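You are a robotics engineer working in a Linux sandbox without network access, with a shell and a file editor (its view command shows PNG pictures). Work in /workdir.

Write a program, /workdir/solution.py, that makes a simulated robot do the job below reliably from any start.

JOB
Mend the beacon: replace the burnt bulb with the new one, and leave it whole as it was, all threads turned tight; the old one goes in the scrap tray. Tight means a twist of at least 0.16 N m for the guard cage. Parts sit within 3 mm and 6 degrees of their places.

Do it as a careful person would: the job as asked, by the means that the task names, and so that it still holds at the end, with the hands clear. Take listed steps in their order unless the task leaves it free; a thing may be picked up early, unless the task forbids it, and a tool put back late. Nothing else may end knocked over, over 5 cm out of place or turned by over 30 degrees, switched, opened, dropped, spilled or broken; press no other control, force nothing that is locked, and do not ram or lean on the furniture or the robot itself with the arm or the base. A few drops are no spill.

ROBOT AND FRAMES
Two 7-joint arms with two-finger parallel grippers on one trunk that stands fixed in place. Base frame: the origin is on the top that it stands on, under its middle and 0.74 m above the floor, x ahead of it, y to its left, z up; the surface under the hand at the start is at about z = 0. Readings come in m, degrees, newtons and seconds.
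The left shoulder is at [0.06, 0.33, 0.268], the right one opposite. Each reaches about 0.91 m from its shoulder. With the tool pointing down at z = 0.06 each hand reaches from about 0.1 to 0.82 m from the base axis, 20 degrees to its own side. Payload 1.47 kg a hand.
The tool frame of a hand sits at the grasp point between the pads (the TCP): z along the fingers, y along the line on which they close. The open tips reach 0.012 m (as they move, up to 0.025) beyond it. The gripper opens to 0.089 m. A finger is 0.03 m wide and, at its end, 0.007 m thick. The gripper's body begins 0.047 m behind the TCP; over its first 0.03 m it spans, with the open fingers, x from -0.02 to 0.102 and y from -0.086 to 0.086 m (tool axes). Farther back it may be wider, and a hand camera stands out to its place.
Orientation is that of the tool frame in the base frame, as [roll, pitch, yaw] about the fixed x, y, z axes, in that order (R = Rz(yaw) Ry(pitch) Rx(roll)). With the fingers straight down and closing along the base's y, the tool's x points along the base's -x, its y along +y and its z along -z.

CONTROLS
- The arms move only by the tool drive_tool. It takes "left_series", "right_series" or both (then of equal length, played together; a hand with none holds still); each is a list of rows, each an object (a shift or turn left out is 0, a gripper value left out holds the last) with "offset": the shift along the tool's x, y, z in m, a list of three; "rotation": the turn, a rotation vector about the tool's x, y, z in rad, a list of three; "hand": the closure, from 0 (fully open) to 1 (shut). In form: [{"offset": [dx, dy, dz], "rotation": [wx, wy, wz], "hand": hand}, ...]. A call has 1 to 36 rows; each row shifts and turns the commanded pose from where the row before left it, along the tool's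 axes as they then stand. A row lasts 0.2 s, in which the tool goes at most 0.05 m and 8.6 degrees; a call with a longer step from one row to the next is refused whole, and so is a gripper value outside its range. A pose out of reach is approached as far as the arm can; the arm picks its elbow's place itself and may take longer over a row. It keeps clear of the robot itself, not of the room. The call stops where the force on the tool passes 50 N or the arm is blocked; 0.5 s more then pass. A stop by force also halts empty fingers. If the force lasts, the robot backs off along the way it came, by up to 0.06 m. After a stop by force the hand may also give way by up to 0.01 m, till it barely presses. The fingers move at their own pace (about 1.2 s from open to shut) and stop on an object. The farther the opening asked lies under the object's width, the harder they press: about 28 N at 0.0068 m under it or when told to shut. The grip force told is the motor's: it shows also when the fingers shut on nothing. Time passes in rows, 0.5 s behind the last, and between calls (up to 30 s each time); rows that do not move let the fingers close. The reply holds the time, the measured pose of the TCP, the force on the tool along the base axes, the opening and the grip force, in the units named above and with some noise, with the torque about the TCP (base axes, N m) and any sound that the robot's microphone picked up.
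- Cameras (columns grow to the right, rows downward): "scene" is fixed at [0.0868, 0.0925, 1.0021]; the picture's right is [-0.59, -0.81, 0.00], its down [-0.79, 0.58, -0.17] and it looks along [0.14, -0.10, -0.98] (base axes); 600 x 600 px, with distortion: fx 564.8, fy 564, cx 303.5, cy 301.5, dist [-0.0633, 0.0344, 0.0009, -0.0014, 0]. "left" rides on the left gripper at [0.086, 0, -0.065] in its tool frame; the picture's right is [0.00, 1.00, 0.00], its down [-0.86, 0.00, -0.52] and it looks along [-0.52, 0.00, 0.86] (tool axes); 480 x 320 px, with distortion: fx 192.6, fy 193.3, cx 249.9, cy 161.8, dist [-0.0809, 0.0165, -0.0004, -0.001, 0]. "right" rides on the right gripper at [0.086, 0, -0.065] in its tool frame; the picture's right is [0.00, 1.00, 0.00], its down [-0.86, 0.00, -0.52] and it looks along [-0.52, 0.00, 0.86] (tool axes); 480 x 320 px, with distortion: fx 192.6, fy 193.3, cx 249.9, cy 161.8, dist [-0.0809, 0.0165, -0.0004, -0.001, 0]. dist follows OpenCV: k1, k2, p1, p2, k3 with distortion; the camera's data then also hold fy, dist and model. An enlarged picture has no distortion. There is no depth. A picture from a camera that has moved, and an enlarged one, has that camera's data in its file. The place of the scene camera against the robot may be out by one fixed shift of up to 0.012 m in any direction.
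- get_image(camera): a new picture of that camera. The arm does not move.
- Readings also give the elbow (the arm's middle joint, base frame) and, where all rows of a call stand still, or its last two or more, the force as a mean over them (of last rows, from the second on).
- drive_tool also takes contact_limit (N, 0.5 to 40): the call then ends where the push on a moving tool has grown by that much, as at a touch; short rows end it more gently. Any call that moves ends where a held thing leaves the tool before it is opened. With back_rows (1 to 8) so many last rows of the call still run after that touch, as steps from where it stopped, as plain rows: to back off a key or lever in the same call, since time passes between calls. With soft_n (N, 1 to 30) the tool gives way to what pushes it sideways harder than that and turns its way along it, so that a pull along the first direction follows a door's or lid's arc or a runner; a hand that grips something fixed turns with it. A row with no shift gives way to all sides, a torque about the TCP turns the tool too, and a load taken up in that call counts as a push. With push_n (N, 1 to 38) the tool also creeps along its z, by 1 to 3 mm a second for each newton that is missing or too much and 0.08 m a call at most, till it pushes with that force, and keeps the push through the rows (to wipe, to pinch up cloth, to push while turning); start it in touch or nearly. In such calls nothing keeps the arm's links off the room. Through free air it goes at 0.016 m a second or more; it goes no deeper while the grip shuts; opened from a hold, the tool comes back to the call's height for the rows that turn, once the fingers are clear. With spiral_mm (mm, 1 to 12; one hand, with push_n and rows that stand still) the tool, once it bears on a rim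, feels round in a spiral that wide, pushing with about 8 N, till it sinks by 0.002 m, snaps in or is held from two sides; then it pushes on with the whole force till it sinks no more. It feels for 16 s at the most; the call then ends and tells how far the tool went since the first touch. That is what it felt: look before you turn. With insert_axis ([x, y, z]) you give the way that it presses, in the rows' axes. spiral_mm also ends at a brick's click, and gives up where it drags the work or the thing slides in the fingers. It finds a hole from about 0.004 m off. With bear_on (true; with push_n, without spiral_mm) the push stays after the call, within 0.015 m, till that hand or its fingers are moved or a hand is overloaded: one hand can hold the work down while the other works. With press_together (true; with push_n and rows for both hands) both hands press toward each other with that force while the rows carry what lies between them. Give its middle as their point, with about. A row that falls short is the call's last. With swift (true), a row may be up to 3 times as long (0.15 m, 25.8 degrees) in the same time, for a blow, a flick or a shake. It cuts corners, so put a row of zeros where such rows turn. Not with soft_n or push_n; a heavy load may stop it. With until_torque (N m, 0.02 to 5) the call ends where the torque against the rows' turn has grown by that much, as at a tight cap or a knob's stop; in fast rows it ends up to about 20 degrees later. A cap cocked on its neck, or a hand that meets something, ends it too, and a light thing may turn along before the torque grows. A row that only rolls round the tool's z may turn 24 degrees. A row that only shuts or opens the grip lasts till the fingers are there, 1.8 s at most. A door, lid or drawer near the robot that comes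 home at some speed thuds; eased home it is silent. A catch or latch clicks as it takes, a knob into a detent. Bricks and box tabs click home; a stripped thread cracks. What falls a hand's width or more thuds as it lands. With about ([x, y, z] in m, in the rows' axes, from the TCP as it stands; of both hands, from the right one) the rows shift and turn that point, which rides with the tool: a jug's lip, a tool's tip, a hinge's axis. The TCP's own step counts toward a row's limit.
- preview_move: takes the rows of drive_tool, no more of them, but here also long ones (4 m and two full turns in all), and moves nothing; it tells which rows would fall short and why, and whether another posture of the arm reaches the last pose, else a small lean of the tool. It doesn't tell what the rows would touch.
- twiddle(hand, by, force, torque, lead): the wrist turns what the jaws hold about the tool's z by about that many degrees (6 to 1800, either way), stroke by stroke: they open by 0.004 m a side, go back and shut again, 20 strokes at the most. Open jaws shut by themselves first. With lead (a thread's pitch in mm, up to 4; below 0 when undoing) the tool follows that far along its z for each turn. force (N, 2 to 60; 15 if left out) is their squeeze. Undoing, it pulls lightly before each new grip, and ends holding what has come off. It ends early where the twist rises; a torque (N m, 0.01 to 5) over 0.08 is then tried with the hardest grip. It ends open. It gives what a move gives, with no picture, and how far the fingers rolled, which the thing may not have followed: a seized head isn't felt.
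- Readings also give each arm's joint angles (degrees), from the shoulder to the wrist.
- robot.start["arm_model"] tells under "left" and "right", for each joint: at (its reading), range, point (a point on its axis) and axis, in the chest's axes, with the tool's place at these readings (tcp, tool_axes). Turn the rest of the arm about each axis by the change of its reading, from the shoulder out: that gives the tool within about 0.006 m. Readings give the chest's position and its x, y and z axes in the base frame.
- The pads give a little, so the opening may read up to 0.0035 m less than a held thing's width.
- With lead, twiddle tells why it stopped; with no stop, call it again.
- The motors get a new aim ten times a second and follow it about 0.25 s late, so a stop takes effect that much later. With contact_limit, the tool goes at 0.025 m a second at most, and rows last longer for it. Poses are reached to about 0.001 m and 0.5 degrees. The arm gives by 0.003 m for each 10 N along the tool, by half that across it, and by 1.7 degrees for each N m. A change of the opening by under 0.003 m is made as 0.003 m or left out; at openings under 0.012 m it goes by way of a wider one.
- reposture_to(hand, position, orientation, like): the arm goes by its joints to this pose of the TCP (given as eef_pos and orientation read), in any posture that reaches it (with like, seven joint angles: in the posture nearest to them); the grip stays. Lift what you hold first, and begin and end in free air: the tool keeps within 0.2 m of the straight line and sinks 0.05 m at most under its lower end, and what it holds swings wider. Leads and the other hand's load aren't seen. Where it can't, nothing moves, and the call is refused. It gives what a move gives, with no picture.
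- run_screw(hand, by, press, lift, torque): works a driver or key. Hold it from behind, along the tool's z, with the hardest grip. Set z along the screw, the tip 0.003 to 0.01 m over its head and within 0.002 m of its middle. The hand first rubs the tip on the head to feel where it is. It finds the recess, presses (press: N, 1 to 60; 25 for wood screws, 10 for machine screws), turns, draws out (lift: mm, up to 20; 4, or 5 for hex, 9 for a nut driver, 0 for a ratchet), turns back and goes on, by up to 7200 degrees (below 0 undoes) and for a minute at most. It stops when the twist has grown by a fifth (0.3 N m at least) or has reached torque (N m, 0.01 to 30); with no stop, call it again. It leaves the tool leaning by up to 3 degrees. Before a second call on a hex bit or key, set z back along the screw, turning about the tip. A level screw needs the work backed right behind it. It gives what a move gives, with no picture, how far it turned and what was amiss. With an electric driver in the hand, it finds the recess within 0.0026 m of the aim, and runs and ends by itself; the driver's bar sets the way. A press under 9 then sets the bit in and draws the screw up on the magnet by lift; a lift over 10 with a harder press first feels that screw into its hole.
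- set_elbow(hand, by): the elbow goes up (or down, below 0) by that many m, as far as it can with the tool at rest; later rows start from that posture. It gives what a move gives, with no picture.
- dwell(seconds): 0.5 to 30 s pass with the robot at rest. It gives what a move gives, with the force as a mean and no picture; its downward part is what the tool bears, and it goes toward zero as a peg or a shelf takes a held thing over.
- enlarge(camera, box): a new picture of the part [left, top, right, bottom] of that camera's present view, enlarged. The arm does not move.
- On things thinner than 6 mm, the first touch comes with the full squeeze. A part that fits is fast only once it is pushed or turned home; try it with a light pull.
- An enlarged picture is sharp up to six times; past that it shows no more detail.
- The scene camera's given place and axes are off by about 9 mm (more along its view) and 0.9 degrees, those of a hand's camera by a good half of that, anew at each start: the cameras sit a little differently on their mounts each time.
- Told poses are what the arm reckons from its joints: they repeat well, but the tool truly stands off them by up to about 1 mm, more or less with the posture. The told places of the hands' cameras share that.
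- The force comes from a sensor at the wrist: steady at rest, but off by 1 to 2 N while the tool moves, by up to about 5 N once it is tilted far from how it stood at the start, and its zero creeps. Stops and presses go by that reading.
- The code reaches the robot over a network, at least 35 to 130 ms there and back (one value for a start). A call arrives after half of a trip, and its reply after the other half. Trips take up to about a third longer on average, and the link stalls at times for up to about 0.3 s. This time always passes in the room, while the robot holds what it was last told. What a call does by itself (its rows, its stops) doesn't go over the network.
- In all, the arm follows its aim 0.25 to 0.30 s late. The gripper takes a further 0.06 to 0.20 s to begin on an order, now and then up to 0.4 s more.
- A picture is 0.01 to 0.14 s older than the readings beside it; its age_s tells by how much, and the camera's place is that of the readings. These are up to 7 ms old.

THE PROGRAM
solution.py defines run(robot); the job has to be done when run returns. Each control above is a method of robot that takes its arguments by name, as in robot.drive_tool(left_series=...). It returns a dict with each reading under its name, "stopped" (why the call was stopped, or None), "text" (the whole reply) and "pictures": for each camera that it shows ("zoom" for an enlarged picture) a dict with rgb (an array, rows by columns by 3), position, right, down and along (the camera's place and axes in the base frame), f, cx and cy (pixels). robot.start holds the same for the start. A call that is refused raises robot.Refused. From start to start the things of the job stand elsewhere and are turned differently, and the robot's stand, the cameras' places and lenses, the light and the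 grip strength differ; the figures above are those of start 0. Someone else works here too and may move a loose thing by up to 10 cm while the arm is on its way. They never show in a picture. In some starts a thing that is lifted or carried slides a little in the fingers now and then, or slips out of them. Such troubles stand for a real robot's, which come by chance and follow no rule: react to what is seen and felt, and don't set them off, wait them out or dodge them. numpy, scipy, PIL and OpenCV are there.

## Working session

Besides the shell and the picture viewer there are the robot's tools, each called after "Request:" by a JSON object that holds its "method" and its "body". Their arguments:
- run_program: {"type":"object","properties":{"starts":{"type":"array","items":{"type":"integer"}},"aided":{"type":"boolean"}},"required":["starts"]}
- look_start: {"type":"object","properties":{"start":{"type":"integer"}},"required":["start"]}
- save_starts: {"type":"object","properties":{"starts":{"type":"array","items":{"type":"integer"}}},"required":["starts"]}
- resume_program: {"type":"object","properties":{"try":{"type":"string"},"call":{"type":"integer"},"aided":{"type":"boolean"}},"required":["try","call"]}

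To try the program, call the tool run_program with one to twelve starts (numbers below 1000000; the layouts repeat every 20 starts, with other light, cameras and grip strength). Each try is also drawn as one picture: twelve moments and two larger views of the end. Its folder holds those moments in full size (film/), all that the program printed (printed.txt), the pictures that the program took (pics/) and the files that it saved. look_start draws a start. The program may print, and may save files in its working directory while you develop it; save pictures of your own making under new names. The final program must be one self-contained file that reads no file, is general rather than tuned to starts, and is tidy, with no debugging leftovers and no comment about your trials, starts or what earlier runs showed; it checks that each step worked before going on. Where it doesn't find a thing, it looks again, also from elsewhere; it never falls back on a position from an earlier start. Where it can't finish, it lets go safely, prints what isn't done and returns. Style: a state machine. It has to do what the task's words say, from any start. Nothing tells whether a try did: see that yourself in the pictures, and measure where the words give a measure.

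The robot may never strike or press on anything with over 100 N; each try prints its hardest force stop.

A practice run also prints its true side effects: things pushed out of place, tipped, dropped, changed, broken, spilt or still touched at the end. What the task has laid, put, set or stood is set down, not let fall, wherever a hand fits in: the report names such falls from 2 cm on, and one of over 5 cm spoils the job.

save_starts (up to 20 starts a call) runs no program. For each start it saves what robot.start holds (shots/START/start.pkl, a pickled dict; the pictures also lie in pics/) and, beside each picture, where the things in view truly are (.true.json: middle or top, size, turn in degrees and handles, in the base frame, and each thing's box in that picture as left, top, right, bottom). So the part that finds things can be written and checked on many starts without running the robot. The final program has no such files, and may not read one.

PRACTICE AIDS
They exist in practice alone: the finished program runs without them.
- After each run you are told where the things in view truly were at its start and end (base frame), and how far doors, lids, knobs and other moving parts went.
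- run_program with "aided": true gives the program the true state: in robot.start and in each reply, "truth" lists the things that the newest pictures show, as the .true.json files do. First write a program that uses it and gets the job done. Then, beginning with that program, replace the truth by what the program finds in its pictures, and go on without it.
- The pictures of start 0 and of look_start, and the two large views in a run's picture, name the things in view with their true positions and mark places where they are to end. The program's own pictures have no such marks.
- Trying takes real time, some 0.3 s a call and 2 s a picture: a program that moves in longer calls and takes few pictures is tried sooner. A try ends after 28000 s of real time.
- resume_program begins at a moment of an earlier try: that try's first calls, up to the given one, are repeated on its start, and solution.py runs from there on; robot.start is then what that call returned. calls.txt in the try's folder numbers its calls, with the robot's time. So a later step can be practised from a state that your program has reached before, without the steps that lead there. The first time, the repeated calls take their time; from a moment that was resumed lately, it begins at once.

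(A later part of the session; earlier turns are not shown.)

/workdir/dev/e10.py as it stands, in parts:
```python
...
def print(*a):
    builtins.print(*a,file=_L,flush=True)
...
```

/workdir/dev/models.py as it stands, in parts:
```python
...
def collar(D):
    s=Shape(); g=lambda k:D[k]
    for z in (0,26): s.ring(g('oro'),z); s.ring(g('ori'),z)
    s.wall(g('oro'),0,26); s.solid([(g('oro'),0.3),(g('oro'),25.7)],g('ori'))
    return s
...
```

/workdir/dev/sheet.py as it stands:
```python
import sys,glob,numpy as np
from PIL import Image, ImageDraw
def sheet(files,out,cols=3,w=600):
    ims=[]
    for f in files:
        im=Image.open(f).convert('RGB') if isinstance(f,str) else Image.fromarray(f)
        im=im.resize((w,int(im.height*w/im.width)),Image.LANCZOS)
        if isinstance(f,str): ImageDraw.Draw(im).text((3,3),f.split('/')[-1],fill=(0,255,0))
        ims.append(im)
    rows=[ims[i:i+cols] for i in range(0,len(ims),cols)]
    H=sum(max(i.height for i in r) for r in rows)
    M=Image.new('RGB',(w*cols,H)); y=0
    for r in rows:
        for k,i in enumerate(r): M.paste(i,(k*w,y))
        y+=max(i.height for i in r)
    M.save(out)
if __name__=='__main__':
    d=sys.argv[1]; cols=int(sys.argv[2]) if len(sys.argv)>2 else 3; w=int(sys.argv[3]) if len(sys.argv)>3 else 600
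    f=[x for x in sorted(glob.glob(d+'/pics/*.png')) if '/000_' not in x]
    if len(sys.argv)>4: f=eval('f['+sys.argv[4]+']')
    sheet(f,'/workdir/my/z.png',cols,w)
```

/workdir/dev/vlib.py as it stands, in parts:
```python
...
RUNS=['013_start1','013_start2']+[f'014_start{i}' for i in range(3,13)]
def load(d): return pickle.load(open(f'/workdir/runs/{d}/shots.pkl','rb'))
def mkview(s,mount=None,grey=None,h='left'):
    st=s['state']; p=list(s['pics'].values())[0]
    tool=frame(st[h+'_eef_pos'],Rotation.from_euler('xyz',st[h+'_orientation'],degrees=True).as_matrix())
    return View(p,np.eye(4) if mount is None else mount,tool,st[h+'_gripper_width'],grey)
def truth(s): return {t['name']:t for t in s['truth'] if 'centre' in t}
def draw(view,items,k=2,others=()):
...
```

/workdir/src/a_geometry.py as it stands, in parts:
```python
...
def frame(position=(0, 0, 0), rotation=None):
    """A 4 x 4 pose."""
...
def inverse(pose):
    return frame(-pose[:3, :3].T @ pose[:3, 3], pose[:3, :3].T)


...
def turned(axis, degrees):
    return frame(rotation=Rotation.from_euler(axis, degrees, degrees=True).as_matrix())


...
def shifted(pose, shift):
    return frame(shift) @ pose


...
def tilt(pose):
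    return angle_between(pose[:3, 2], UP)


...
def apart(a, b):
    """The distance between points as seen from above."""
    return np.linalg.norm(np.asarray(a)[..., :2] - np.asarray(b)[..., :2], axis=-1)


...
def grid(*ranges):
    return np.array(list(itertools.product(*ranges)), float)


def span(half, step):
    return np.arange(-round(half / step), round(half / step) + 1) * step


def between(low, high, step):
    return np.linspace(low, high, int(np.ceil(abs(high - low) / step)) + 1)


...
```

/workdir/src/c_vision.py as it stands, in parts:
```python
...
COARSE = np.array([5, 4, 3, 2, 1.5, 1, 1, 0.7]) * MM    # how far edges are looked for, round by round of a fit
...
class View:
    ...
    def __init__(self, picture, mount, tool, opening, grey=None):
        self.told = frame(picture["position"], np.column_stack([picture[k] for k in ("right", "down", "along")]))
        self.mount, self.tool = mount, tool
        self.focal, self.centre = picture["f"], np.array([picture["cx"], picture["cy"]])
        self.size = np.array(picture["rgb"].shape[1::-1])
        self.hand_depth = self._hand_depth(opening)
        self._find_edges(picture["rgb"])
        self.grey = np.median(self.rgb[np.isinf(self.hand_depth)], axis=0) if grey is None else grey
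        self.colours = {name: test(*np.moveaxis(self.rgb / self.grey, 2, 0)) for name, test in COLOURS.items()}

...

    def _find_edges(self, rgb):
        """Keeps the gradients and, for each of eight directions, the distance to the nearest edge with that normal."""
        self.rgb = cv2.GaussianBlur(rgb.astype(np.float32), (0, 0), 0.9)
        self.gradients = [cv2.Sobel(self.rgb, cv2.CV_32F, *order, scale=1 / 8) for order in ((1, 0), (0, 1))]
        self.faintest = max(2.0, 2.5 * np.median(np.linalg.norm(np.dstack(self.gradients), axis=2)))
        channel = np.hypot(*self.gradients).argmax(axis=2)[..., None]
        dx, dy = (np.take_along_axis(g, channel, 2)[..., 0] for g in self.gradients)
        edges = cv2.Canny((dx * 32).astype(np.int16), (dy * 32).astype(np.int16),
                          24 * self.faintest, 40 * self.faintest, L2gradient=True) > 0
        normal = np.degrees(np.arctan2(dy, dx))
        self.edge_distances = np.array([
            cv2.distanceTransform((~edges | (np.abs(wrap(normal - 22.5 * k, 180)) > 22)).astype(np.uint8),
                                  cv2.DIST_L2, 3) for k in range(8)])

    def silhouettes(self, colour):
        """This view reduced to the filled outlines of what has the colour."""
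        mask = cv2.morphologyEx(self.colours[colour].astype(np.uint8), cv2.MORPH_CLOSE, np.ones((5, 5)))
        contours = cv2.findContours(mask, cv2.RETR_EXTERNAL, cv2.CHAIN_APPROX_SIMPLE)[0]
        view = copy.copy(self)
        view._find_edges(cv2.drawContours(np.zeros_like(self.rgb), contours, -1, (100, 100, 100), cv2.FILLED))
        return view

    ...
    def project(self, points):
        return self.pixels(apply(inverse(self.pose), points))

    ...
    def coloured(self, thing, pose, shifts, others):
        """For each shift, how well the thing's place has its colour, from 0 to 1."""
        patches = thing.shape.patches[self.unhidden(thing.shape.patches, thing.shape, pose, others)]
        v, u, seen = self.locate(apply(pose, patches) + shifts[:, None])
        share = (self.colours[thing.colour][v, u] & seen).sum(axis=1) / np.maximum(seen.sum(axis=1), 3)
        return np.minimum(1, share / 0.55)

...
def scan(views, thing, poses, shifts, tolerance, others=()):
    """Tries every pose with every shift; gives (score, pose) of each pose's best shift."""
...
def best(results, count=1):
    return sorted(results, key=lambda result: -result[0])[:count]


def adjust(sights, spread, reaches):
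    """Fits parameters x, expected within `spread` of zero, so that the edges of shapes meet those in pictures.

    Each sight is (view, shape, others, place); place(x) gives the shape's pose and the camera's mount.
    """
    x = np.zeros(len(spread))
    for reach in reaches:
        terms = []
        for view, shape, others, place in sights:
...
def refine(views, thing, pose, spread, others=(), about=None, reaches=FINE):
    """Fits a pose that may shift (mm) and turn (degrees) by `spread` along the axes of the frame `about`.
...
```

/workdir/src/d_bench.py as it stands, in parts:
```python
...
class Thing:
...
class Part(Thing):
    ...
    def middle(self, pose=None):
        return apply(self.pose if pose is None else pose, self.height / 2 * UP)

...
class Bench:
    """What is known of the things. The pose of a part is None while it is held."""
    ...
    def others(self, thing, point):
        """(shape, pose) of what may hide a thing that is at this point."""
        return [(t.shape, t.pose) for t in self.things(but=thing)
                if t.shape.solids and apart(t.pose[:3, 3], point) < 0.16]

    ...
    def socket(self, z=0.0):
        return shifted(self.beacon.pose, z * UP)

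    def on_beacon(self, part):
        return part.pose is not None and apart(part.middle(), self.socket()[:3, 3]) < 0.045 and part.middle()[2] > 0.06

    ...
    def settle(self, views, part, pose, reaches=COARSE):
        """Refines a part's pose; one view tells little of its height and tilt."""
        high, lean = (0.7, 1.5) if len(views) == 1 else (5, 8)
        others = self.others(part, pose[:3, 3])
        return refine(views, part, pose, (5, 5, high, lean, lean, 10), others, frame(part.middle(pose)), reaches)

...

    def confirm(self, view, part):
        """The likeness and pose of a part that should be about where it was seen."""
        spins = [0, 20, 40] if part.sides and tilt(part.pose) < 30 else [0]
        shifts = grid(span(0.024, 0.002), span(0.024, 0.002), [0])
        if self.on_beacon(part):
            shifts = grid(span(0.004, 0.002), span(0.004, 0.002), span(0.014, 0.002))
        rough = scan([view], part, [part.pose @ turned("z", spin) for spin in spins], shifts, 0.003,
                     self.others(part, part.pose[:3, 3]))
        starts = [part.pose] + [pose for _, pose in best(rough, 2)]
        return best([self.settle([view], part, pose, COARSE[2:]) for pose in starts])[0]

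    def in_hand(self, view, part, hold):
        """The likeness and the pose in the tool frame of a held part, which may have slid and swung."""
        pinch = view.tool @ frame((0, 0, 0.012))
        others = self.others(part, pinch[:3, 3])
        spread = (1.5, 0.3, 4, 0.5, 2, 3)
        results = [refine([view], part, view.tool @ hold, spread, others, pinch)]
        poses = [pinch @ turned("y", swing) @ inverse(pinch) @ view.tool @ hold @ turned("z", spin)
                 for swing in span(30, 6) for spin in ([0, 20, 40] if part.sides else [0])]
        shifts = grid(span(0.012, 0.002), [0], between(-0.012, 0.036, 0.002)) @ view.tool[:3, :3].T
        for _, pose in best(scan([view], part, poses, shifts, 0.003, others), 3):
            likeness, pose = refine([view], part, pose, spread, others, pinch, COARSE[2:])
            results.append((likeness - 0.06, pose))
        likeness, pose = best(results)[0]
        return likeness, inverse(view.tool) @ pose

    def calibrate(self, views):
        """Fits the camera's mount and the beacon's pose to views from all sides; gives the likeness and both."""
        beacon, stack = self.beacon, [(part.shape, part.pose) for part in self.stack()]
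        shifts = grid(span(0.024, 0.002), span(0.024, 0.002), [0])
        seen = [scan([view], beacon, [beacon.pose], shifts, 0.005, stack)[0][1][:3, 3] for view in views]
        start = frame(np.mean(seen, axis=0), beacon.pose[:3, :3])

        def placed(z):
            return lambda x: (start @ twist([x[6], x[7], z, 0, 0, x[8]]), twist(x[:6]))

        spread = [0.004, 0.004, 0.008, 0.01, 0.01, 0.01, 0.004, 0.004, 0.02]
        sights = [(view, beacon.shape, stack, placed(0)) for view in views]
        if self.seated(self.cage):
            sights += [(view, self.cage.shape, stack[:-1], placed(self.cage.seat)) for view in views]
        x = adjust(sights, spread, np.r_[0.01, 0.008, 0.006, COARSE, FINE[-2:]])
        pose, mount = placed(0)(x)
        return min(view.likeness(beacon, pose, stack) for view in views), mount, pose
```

```bash
cd /workdir/src; python3 - <<'E'
p='c_vision.py'; s=open(p).read()
s=s.replace('''        view = copy.copy(self)
''','''        view = copy.copy(self)
        view.hand_depth = cv2.erode(self.hand_depth, np.ones((25, 25)))
''')
open(p,'w').write(s)
E
cd ../dev; python3 t4.py | grep faint | cut -c1-110; cat > t6.py <<'E'
from vlib import *
cal=pickle.load(open('cal.pkl','rb'))
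T0={'guard cage':.108,'beacon dome':.064,'holding collar':.037,'bulb':.054,'burnt bulb':.054}
res={}; bad=[]
def tp(t,p): return frame([*t['centre'][:2],t['centre'][2]-p.height/2])@turned('z',t['yaw'])
for r in RUNS:
    S=load(r); grey,M,P,TP,LP=cal[r]; b=Bench(); b.beacon.pose,b.tray.pose,b.leaflet.pose=P,TP,LP
    N={'guard cage':b.cage,'beacon dome':b.dome,'holding collar':b.collar,'bulb':b.bulb,'burnt bulb':b.burnt}; K={}
    for s in S:
        K.update(truth(s)); w=s['tag'].split(' ',1)
        if w[0]=='end': w=['onbase','guard cage']
        if len(w)<2 or w[1] not in truth(s): continue
        n=w[1]; p=N[n]; t=truth(s)[n]
        if t['tilt']>5: continue
        for m,q in N.items(): q.pose=tp(K[m],q) if m in K else None
        if b.collar.pose is None: b.collar.pose=b.socket(0.0625)
        v=mkview(s,M,grey); TR=tp(t,p); t0=time.time()
        if apart(v.tool[:3,3],TR[:3,3])>0.03 or v.tool[2,3]-TR[2,3]>0.17: continue
        if w[0] in('lifted','carried','turned'):
            if s['state']['left_grip_force']<5: continue
            p.pose=None; hold=inverse(v.tool)@frame(v.tool[:3,3]-[0,0,T0[n]])@turned('z',t['yaw'])
            q,H=b.in_hand(v,p,hold); Q=v.tool@H; kind='held'
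        else:
            p.pose=shifted(TR,[0.002,-0.002,0]); q,Q=b.confirm(v,p); kind='onbase' if w[0]=='onbase' else 'table'
        d=inverse(v.tool)[:3,:3]@(p.middle(Q)-t['centre'])*1000
        col=v.coloured(p,Q,np.zeros((1,3)),b.others(p,Q[:3,3]))[0]
        res.setdefault((n,kind),[]).append([q,col,*d,tilt(Q),time.time()-t0])
        if q<0.5 or np.abs(d).max()>2 or tilt(Q)>2.5: print(r,s['tag'],round(q,2),round(col,2),d,round(tilt(Q),1),t['tilt']); bad.append(draw(v,[(p.shape,Q)],others=b.others(p,Q[:3,3])))
for k,a in sorted(res.items()):
    a=np.array(a); print(k,len(a),'q',np.percentile(a[:,0],[0,50]),'col',a[:,1].min().round(2),'d',a[:,2:5].mean(0),a[:,2:5].std(0),'tilt',np.percentile(a[:,5],[50,100]),'t',a[:,6].mean().round(1))
if bad: sheet(bad[:6],'/workdir/my/z.png',2,960)
E
python3 t6.py
```

```text
013_start1 faint 5.8 | 0.71 [-5. -1.] -0.1 | 0.79 [-4. 17.] -0.4 | 0.85 [-7. -3.] -0.6 | bulb 0.59[-4. -8.] 0.
013_start2 faint 3.8 | 0.66 [-3.  2.] 0.3 | 0.85 [ 0. 15.] 1.0 | 0.98 [-6.  2.] 0.7 | bulb 0.42[ 1. -1.] 0.34[
014_start3 faint 5.0 | 0.57 [ 3. -4.] 0.9 | 0.79 [ 6. 21.] -0.4 | 0.58 [5. 2.] 1.1 | bulb 0.61[ 1. -4.] 0.35[1
014_start4 faint 5.2 | 0.76 [-6. -4.] -0.3 | 0.89 [-6.  3.] 0.2 | 0.96 [-6. -4.] -0.0 | bulb 0.54[-5. -5.] 0.2
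014_start5 faint 3.4 | 0.72 [ 0. -3.] -0.5 | 0.54 [1. 2.] -2.2 | 0.96 [ 0. -7.] -0.6 | bulb 0.55[ 0. -5.] 0.34
014_start6 faint 4.2 | 0.73 [-3. -6.] -0.1 | 0.84 [-1. 12.] 0.4 | 0.52 [-5. -6.] -0.9 | bulb 0.61[-2. -6.] 0.6
014_start7 faint 4.3 | 0.68 [-2. -3.] 0.7 | 0.80 [ 2. 13.] -0.0 | 0.88 [ -2. -17.] 0.3 | bulb 0.56[-3. -4.] 0.
014_start8 faint 5.6 | 0.61 [ 1. -1.] 0.0 | 0.79 [ 3. 24.] -0.9 | 0.65 [-2.  7.] -0.7 | bulb 0.62[ 1. -4.] 0.4
014_start9 faint 4.7 | 0.37 [ 4. 10.] 0.2 | 0.49 [ 6. 32.] -1.1 | 0.73 [-1. -0.] -0.6 | bulb 0.60[15.  3.] 0.5
014_start10 faint 3.4 | 0.74 [ 9. -8.] -0.2 | 0.69 [10.  5.] -1.0 | 0.97 [11. -6.] 0.6 | bulb 0.55[11. -7.] 0.
014_start11 faint 4.0 | 0.58 [-6. -5.] 0.4 | 0.80 [-4. 14.] 0.7 | 0.65 [-7.  4.] 0.1 | bulb 0.53[-4. -8.] 0.45
014_start12 faint 4.4 | 0.65 [-6.  0.] 0.2 | 0.90 [-5.  8.] 1.1 | 0.57 [ -11. -139.] -0.0 | bulb 0.59[-4.  2.]
013_start1 lifted bulb 0.47 0.61 [ 1.54  0.18 -0.01] 0.2 0
013_start1 carried bulb 0.47 0.63 [0.56 0.24 0.64] 0.4 0
013_start1 lifted holding collar 0.63 1.0 [1.13 0.56 0.85] 4.2 0
013_start2 lifted burnt bulb 0.45 1.0 [-0.65 -0.15  0.34] 1.4 0
013_start2 lifted bulb 0.31 1.0 [-1.04 -0.28 13.38] 12.5 0
013_start2 carried bulb 0.42 0.63 [-0.19 -0.32 -0.06] 1.3 0
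014_start3 lifted burnt bulb 0.41 1.0 [ 1.52 -0.4  -0.65] 0.2 1
014_start3 carried burnt bulb 0.48 1.0 [ 0.68 -0.06 -0.52] 1.0 1
014_start3 lifted bulb 0.43 0.61 [ 0.4  -0.55  0.37] 0.6 0
014_start3 carried bulb 0.43 0.66 [ 0.57 -0.62 -0.5 ] 0.6 0
014_start4 lifted bulb 0.37 0.98 [-0.87  0.19  8.01] 6.9 0
014_start4 carried bulb 0.42 0.58 [0.38 0.42 0.27] 0.9 0
014_start5 lifted burnt bulb 0.44 1.0 [ 0.09 -0.41  0.76] 1.5 0
014_start5 carried burnt bulb 0.51 1.0 [ 2.23 -0.8  -1.1 ] 0.2 0
014_start7 onbase beacon dome 0.74 1.0 [-5.41  1.98  5.85] 0.4 0
014_start7 lifted bulb 0.46 0.65 [-0.07  0.35  0.27] 0.7 0
014_start7 carried bulb 0.43 0.71 [ 0.19 -0.38  0.59] 0.7 0
014_start7 onbase beacon dome 0.67 1.0 [-2.09  0.46  0.3 ] 1.2 0
014_start8 lifted bulb 0.48 0.71 [ 0.19 -0.45 -0.74] 0.8 0
014_start11 lifted holding collar 0.58 1.0 [ 0.33 -0.54 -0.04] 3.3 0
014_start11 lifted bulb 0.45 0.63 [ 0.98  0.09 -0.47] 0.5 0
014_start11 carried bulb 0.38 0.99 [ 4.82 -0.18 -6.86] 4.8 0
('beacon dome', 'held') 30 q [0.66 0.78] col 1.0 d [-0.27 -0.15 -0.06] [0.49 0.48 0.4 ] tilt [0.39 1.5 ] t 0.3
('beacon dome', 'onbase') 16 q [0.67 0.89] col 1.0 d [-0.86  0.03  0.27] [1.38 0.7  1.52] tilt [0.74 1.66] t 0.1
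('beacon dome', 'table') 16 q [0.81 0.89] col 1.0 d [-0.36  0.31 -0.42] [0.6  0.66 0.22] tilt [0.41 0.98] t 0.1
('bulb', 'held') 17 q [0.31 0.45] col 0.58 d [ 0.62 -0.13  0.83] [1.27 0.4  4.07] tilt [ 0.81 12.52] t 0.5
('bulb', 'onbase') 8 q [0.8  0.85] col 1.0 d [-0.13  0.13  0.17] [0.51 0.51 0.44] tilt [0.31 0.43] t 0.3
('bulb', 'table') 9 q [0.74 0.79] col 1.0 d [ 0.51 -0.07 -0.17] [0.56 0.38 0.11] tilt [0.22 0.3 ] t 0.3
('burnt bulb', 'held') 18 q [0.41 0.53] col 1.0 d [ 0.51 -0.24 -0.05] [0.78 0.3  0.48] tilt [0.94 1.48] t 0.5
('burnt bulb', 'onbase') 9 q [0.67 0.74] col 1.0 d [ 0.53  0.01 -0.34] [0.56 0.51 0.72] tilt [0.76 1.01] t 0.3
('burnt bulb', 'table') 9 q [0.69 0.74] col 1.0 d [ 0.56 -0.05 -0.38] [0.9  0.57 0.16] tilt [0.16 0.22] t 0.2
('guard cage', 'held') 33 q [0.65 0.72] col 1.0 d [-0.16 -0.01  0.18] [0.63 0.4  0.33] tilt [0.38 0.66] t 0.8
('guard cage', 'onbase') 5 q [0.65 0.75] col 1.0 d [-0.05 -0.11  0.02] [0.18 0.55 0.12] tilt [0.06 0.16] t 0.5
('guard cage', 'table') 16 q [0.69 0.73] col 1.0 d [-0.59  0.06 -0.  ] [0.58 0.47 0.18] tilt [0.21 0.35] t 0.3
('holding collar', 'held') 32 q [0.57 0.67] col 1.0 d [-0.6  -0.09  0.73] [0.66 0.34 0.45] tilt [0.98 4.25] t 0.3
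('holding collar', 'onbase') 16 q [0.72 0.9 ] col 1.0 d [ 0.18 -0.02  0.08] [0.46 0.47 0.06] tilt [0.5  0.82] t 0.1
('holding collar', 'table') 17 q [0.86 0.9 ] col 1.0 d [-0.04  0.07  0.14] [0.55 0.48 0.1 ] tilt [0.36 0.52] t 0.1
```

View /workdir/my/z.png

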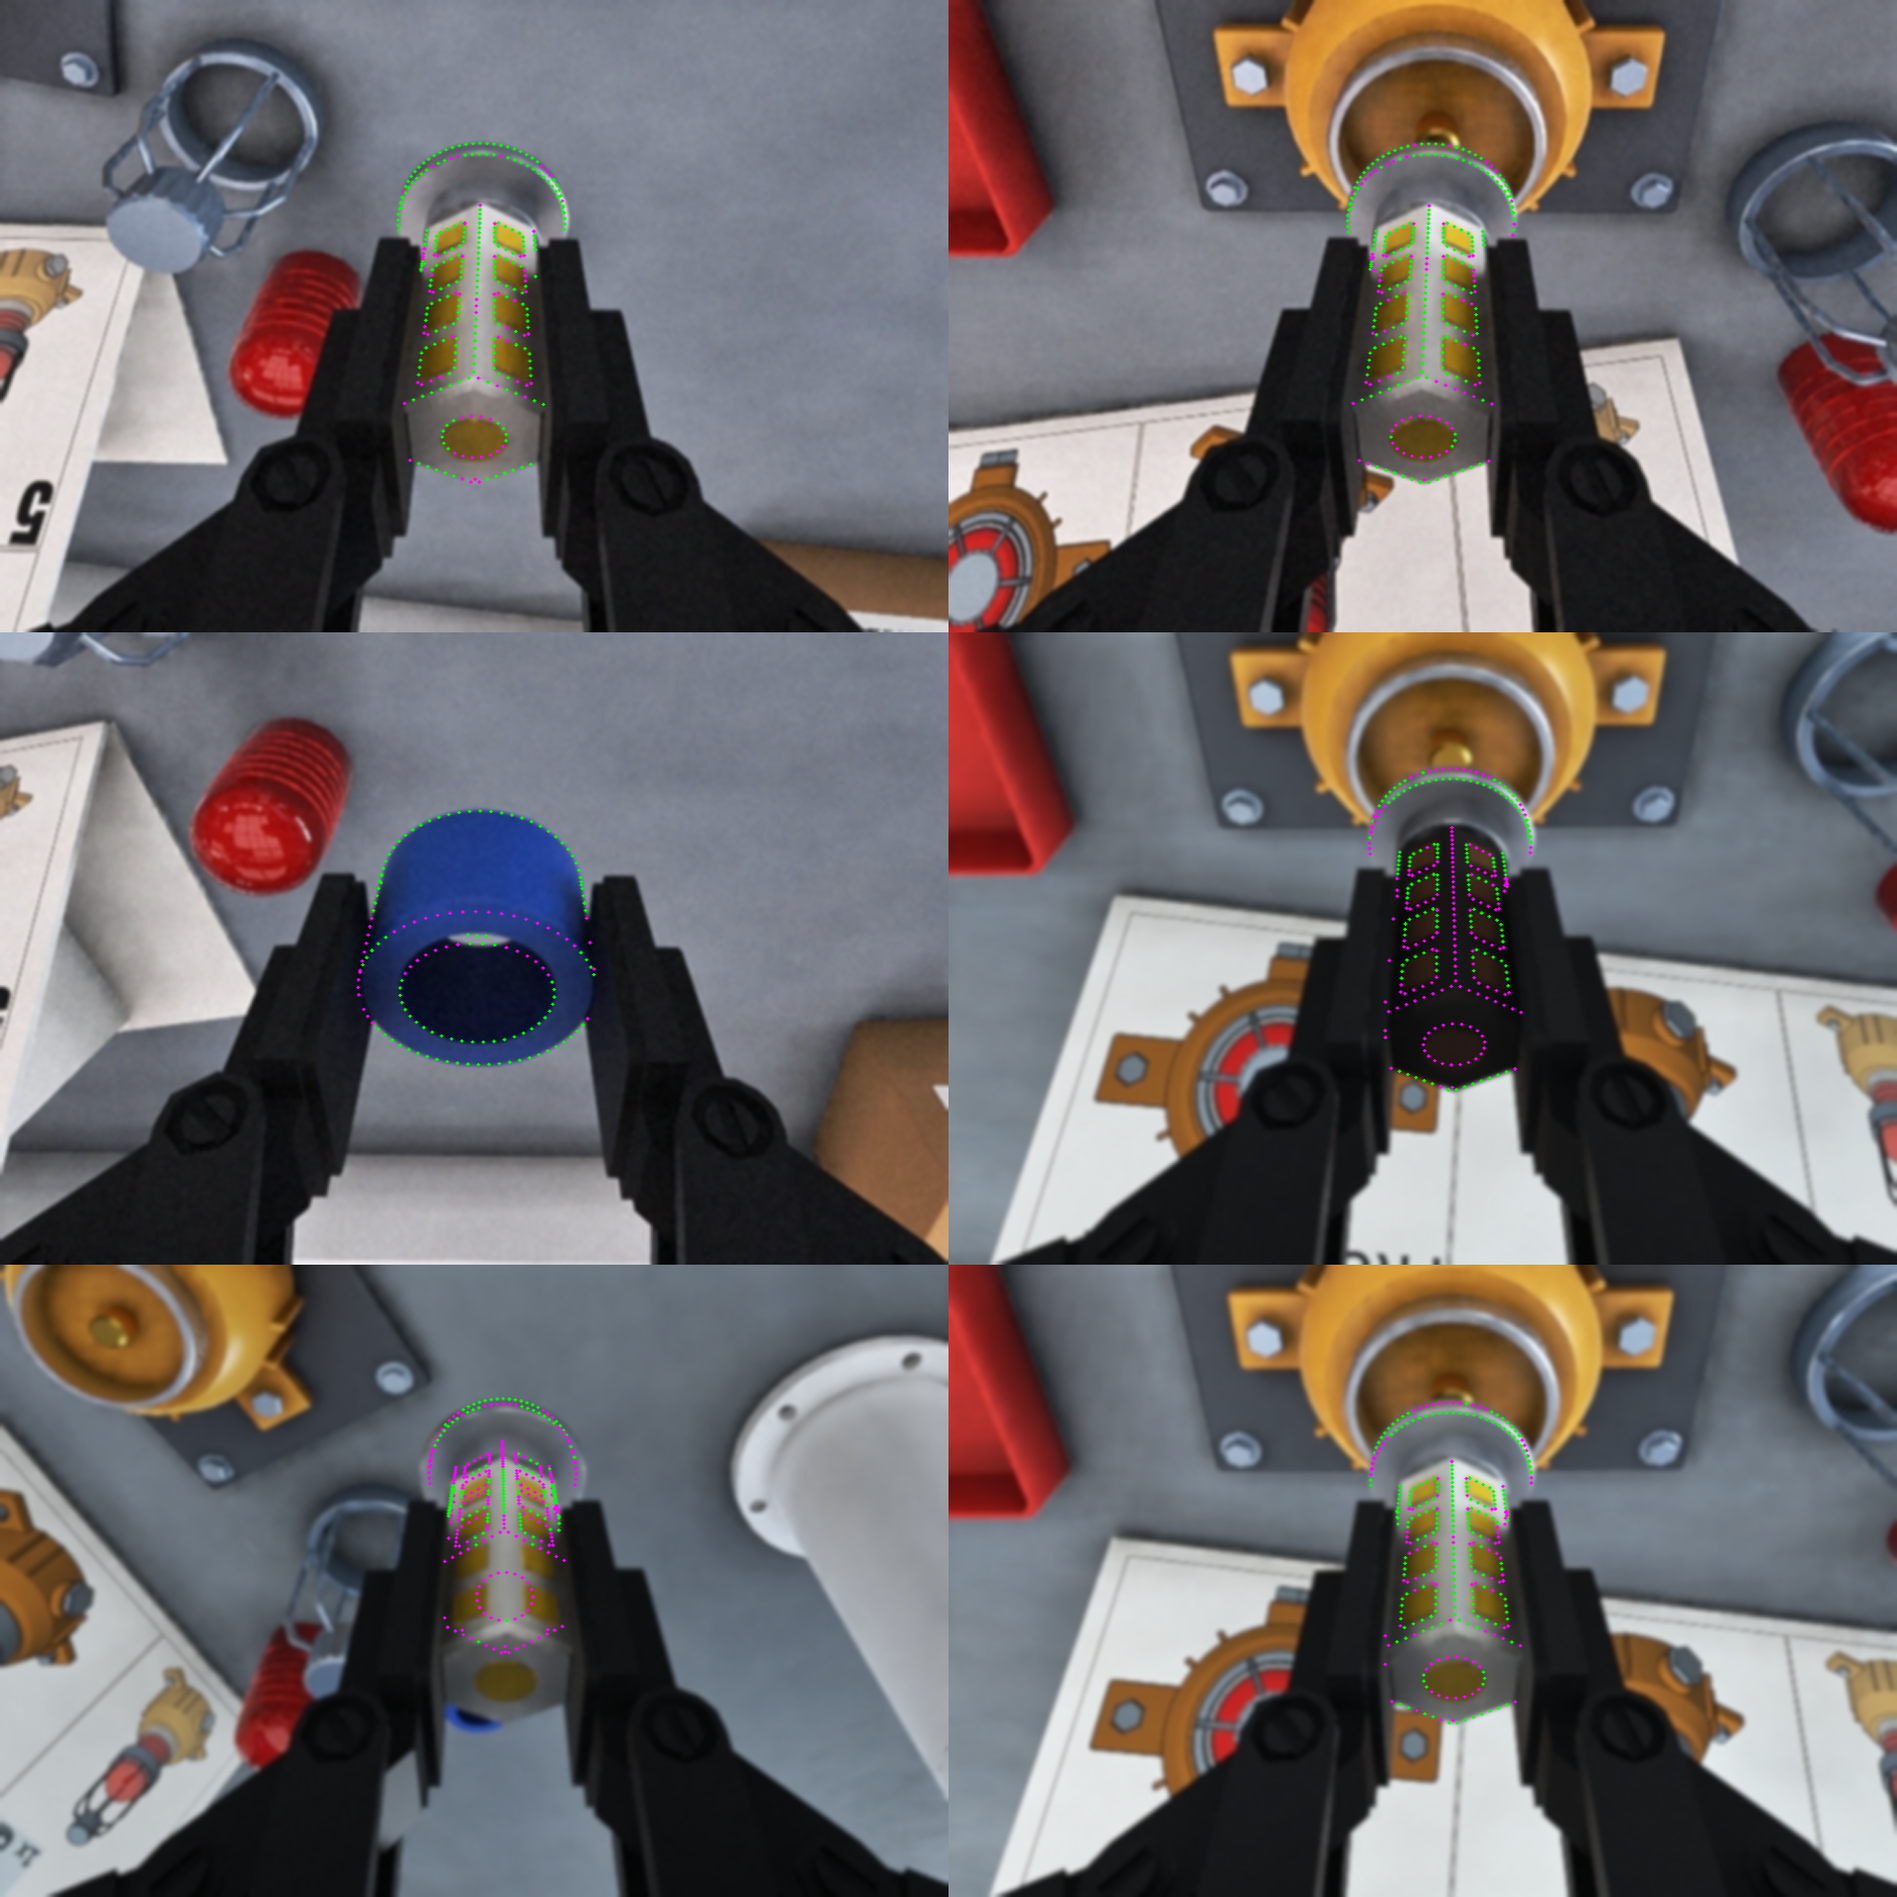

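```bash
cd /workdir/src; python3 - <<'E'
p='c_vision.py'; s=open(p).read()
s=s.replace('''        self._find_edges(picture["rgb"])
''','''        self.rgb = cv2.GaussianBlur(picture["rgb"].astype(np.float32), (0, 0), 0.9)
        self._find_edges(180 * np.log(self.rgb + 50))
''')
s=s.replace('''    def _find_edges(self, rgb):''','''    def _find_edges(self, image):''')
s=s.replace('''        self.rgb = cv2.GaussianBlur(rgb.astype(np.float32), (0, 0), 0.9)
        self.gradients = [cv2.Sobel(self.rgb, cv2.CV_32F, *order, scale=1 / 8) for order in ((1, 0), (0, 1))]
        self.faintest = max(2.0, 2.5 * np.median(np.linalg.norm(np.dstack(self.gradients), axis=2)))
''','''        self.gradients = [cv2.Sobel(image, cv2.CV_32F, *order, scale=1 / 8) for order in ((1, 0), (0, 1))]
        self.faintest = max(2.0, 3.2 * np.percentile(np.linalg.norm(np.dstack(self.gradients), axis=2), 25))
''')
s=s.replace('''        view._find_edges(cv2.drawContours(np.zeros_like(self.rgb), contours, -1, (100, 100, 100), cv2.FILLED))
''','''        filled = cv2.drawContours(np.zeros_like(self.rgb), contours, -1, (100, 100, 100), cv2.FILLED)
        view._find_edges(cv2.GaussianBlur(filled, (0, 0), 0.9))
''')
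s=s.replace('''        patches = thing.shape.patches[''','''        if thing.colour is None:
            return np.ones(len(shifts))
        patches = thing.shape.patches[''')
open(p,'w').write(s)
p='d_bench.py'; s=open(p).read()
a=s.index("    def confirm"); b=s.index("    def calibrate")
s=s[:a]+'''    def confirm(self, view, part):
        """The likeness and pose of a part that should be about where it was seen."""
        others = self.others(part, part.pose[:3, 3])
        spins = [turned("z", spin) for spin in ([0, 12, 24, 36, 48] if part.sides else [0])]
        shifts, expected = grid(span(0.024, 0.002), span(0.024, 0.002), [0]), []
        if self.on_beacon(part):
            shifts = grid(span(0.004, 0.002), span(0.004, 0.002), span(0.014, 0.002))
            home = scan([view], part, [self.socket(part.seat) @ spin for spin in spins], np.zeros((1, 3)), 0.002, others)
            expected = [refine([view], part, best(home)[0][1], (0.5, 0.5, 0.3, 0.3, 0.3, 5), others)]
        rough = scan([view], part, [part.pose @ spin for spin in spins], shifts, 0.003, others)
        starts = [part.pose] + [pose for _, pose in best(rough, 3)]
        return prefer(expected, [self.settle([view], part, pose, COARSE[2:]) for pose in starts])

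    def in_hand(self, view, part, hold):
        """The likeness and the pose in the tool frame of a held part, which may have slid and swung."""
        pinch, pose = view.tool @ frame((0, 0, 0.012)), view.tool @ hold
        others, shaded = self.others(part, pinch[:3, 3]), Thing(part.name, part.shape, None)
        spins = [turned("z", spin) for spin in ([0, 15, 30, 45] if part.sides else [0])]
        slides = between(-0.012, 0.036, 0.001)

        def fits(swings, across, count):
            poses = [pinch @ turned("y", swing) @ inverse(pinch) @ pose @ spin for swing in swings for spin in spins]
            shifts = grid(across, [0], slides) @ view.tool[:3, :3].T
            return [found for _, found in best(scan([view], shaded, poses, shifts, 0.002, others), count)]

        straight = [refine([view], shaded, start, (0.4, 0.3, 2, 0.2, 0.2, 3), others, pinch)
                    for start in [pose] + fits([0], [0], 2)]
        askew = [refine([view], shaded, start, (2, 0.3, 3, 0.7, 3, 3), others, pinch, COARSE[2:])
                 for start in [best(straight)[0][1]] + fits(span(36, 6), span(0.014, 0.002), 4)]
        likeness, pose = prefer(straight, askew)
        return likeness, inverse(view.tool) @ pose

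'''+s[b:]
open(p,'w').write(s)
p='c_vision.py'; s=open(p).read()
s=s.replace('''def adjust(''','''def prefer(expected, unexpected):
    """The best (likeness, pose); an unexpected one has to be clearly better."""
    return max([(likeness + 0.07, likeness, pose) for likeness, pose in expected]
               + [(likeness, likeness, pose) for likeness, pose in unexpected], key=lambda result: result[0])[1:]


def adjust(''')
open(p,'w').write(s)
E
cd ../dev; python3 t4.py | cut -c1-130 | awk 'NR%2==1'; python3 t6.py
```

```text
013_start1 faint 4.8 | 0.71 [-5. -1.] -0.1 | 0.79 [-4. 17.] -0.4 | 0.85 [-7. -3.] -0.6 | bulb 0.63[-4. -9.] 0.39[390. -84.] 0.37[ 
013_start2 faint 2.7 | 0.67 [-3.  2.] 0.3 | 0.85 [ 0. 15.] 1.0 | 0.98 [-6.  2.] 0.7 | bulb 0.51[495.  83.] 0.43[ 1. -1.] 0.35[262.
014_start3 faint 3.9 | 0.57 [ 3. -4.] 0.6 | 0.79 [ 6. 21.] -0.4 | 0.58 [5. 2.] 1.1 | bulb 0.60[ 1. -4.] 0.36[124.  98.] 0.33[-280.
014_start4 faint 4.2 | 0.76 [-6. -4.] -0.3 | 0.89 [-6.  3.] 0.2 | 0.96 [-6. -4.] -0.0 | bulb 0.52[-5. -5.] 0.34[241.  33.] 0.29[-1
014_start5 faint 2.7 | 0.73 [ 0. -3.] -0.5 | 0.54 [1. 2.] -2.2 | 0.96 [ 0. -7.] -0.6 | bulb 0.50[-0. -4.] 0.31[-338.  163.] 0.30[ 
014_start6 faint 3.5 | 0.73 [-3. -6.] -0.1 | 0.84 [-1. 12.] 0.4 | 0.52 [-5. -6.] -0.9 | bulb 0.61[-2. -6.] 0.61[-2. -6.] 0.43[ 395
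014_start7 faint 3.1 | 0.68 [-2. -3.] 0.8 | 0.80 [ 2. 13.] -0.0 | 0.88 [ -2. -17.] 0.3 | bulb 0.52[-2. -4.] 0.42[348.  55.] 0.34[-
014_start8 faint 4.8 | 0.63 [ 1. -2.] 0.0 | 0.79 [ 3. 24.] -0.9 | 0.65 [-2.  7.] -0.7 | bulb 0.52[ 3. -3.] 0.40[-152. -426.] 0.35[
014_start9 faint 3.4 | 0.45 [ 3. 10.] 0.3 | 0.49 [ 6. 32.] -1.1 | 0.73 [-1. -0.] -0.6 | bulb 0.61[11.  2.] 0.60[12.  3.] 0.50[524.
014_start10 faint 2.9 | 0.74 [ 9. -8.] -0.1 | 0.69 [10.  5.] -1.0 | 0.97 [11. -6.] 0.6 | bulb 0.55[11. -7.] 0.52[11. -6.] 0.37[-41
014_start11 faint 3.2 | 0.56 [-6. -6.] 0.3 | 0.80 [-4. 14.] 0.7 | 0.65 [-7.  4.] 0.1 | bulb 0.55[-4. -8.] 0.55[-4. -8.] 0.36[ -84.
014_start12 faint 2.8 | 0.67 [-6.  1.] 0.2 | 0.90 [-5.  8.] 1.1 | 0.57 [ -11. -139.] -0.0 | bulb 0.57[-4.  1.] 0.55[-4.  1.] 0.41[
014_start4 carried burnt bulb 0.49 1.0 [ 0.05 -0.6  -0.1 ] 0.0 0
014_start5 carried holding collar 0.86 1.0 [-2.44 -0.94  1.85] 1.4 0
014_start8 look beacon dome 0.94 1.0 [-2.04  0.61 -0.5 ] 0.4 0
('beacon dome', 'held') 30 q [0.74 0.81] col 1.0 d [-0.43 -0.11  0.06] [0.57 0.48 0.33] tilt [0.08 2.48] t 0.5
('beacon dome', 'onbase') 16 q [0.8  0.86] col 1.0 d [-0.34  0.   -0.49] [0.62 0.47 0.14] tilt [0.06 0.69] t 0.1
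('beacon dome', 'table') 16 q [0.75 0.87] col 1.0 d [-0.49  0.31 -0.36] [0.59 0.69 0.16] tilt [0.37 0.65] t 0.1
('bulb', 'held') 17 q [0.57 0.65] col 0.45 d [ 0.42 -0.13  0.16] [0.73 0.43 0.63] tilt [0.05 1.52] t 1.1
('bulb', 'onbase') 8 q [0.78 0.82] col 1.0 d [-0.03  0.15 -0.02] [0.46 0.52 0.1 ] tilt [0.13 0.25] t 0.4
('bulb', 'table') 9 q [0.64 0.77] col 1.0 d [ 0.63 -0.06 -0.36] [0.63 0.4  0.15] tilt [0.36 0.84] t 0.3
('burnt bulb', 'held') 18 q [0.49 0.59] col 1.0 d [ 0.37 -0.19  0.37] [0.74 0.33 0.56] tilt [0.07 1.09] t 1.0
('burnt bulb', 'onbase') 9 q [0.77 0.78] col 1.0 d [0.31 0.02 0.08] [0.45 0.51 0.04] tilt [0.26 0.32] t 0.5
('burnt bulb', 'table') 9 q [0.72 0.75] col 1.0 d [ 0.31 -0.04 -0.21] [1.07 0.58 0.19] tilt [0.28 1.01] t 0.2
('guard cage', 'held') 33 q [0.62 0.73] col 1.0 d [-0.19  0.01  0.27] [0.6  0.39 0.4 ] tilt [0.25 0.39] t 1.5
('guard cage', 'onbase') 5 q [0.66 0.72] col 1.0 d [-0.06 -0.12  0.08] [0.17 0.55 0.11] tilt [0.07 0.17] t 0.7
('guard cage', 'table') 16 q [0.69 0.77] col 1.0 d [-0.61  0.07  0.1 ] [0.59 0.48 0.18] tilt [0.17 0.33] t 0.4
('holding collar', 'held') 32 q [0.66 0.77] col 1.0 d [-0.89 -0.09  1.02] [0.74 0.35 0.51] tilt [1.38 2.1 ] t 0.4
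('holding collar', 'onbase') 16 q [0.65 0.81] col 1.0 d [ 0.14 -0.04  0.05] [0.56 0.49 0.69] tilt [0.15 1.39] t 0.1
('holding collar', 'table') 17 q [0.77 0.87] col 1.0 d [-0.13  0.12  0.23] [0.56 0.46 0.14] tilt [0.69 1.04] t 0.1
```

```bash
cd /workdir/dev; cat > t7.py <<'E'
from vlib import *
cal=pickle.load(open('cal.pkl','rb')); ims=[]
b=Bench(); p=b.collar
for r in ('014_start5','014_start7','014_start11'):
    S=load(r); grey,M,P,TP,LP=cal[r]
    s=[s for s in S if s['tag']=='carried holding collar'][0]; v=mkview(s,M,grey); t=truth(s)['holding collar']
    print(np.array(t['centre'])-v.tool[:3,3],t['size'],v.tool[:3,2])
    Q=frame(v.tool[:3,3]-[0,0,0.037]); q,Q=refine([v],Thing('',p.shape,None),Q,(0.4,0.3,2,0.2,0.2,3)); print(q,(Q[:3,3]-v.tool[:3,3])*1000)
    im=draw(v,[(p.shape,Q)],k=5); c=(v.project(p.middle(Q))*5).astype(int); ims.append(im[c[1]-400:c[1]+400,c[0]-400:c[0]+400])
    ims.append(cv2.resize(list(s['pics'].values())[0]['rgb'],None,fx=5,fy=5,interpolation=cv2.INTER_CUBIC)[c[1]-400:c[1]+400,c[0]-400:c[0]+400])
sheet(ims[0::2]+ims[1::2],'/workdir/my/z.png',3,600)
E
python3 t7.py
```

```text
[ 0.    0.   -0.02] [0.041, 0.041, 0.026] [ 0. -0. -1.]
0.3987341772151899 [  0.34  -0.11 -36.64]
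[ 0.   -0.   -0.02] [0.041, 0.041, 0.026] [-0.  0. -1.]
0.6585365853658537 [  0.32   0.09 -36.84]
[-0.    0.   -0.02] [0.041, 0.041, 0.026] [-0.  0. -1.]
0.7125 [  0.15   0.27 -37.46]
```

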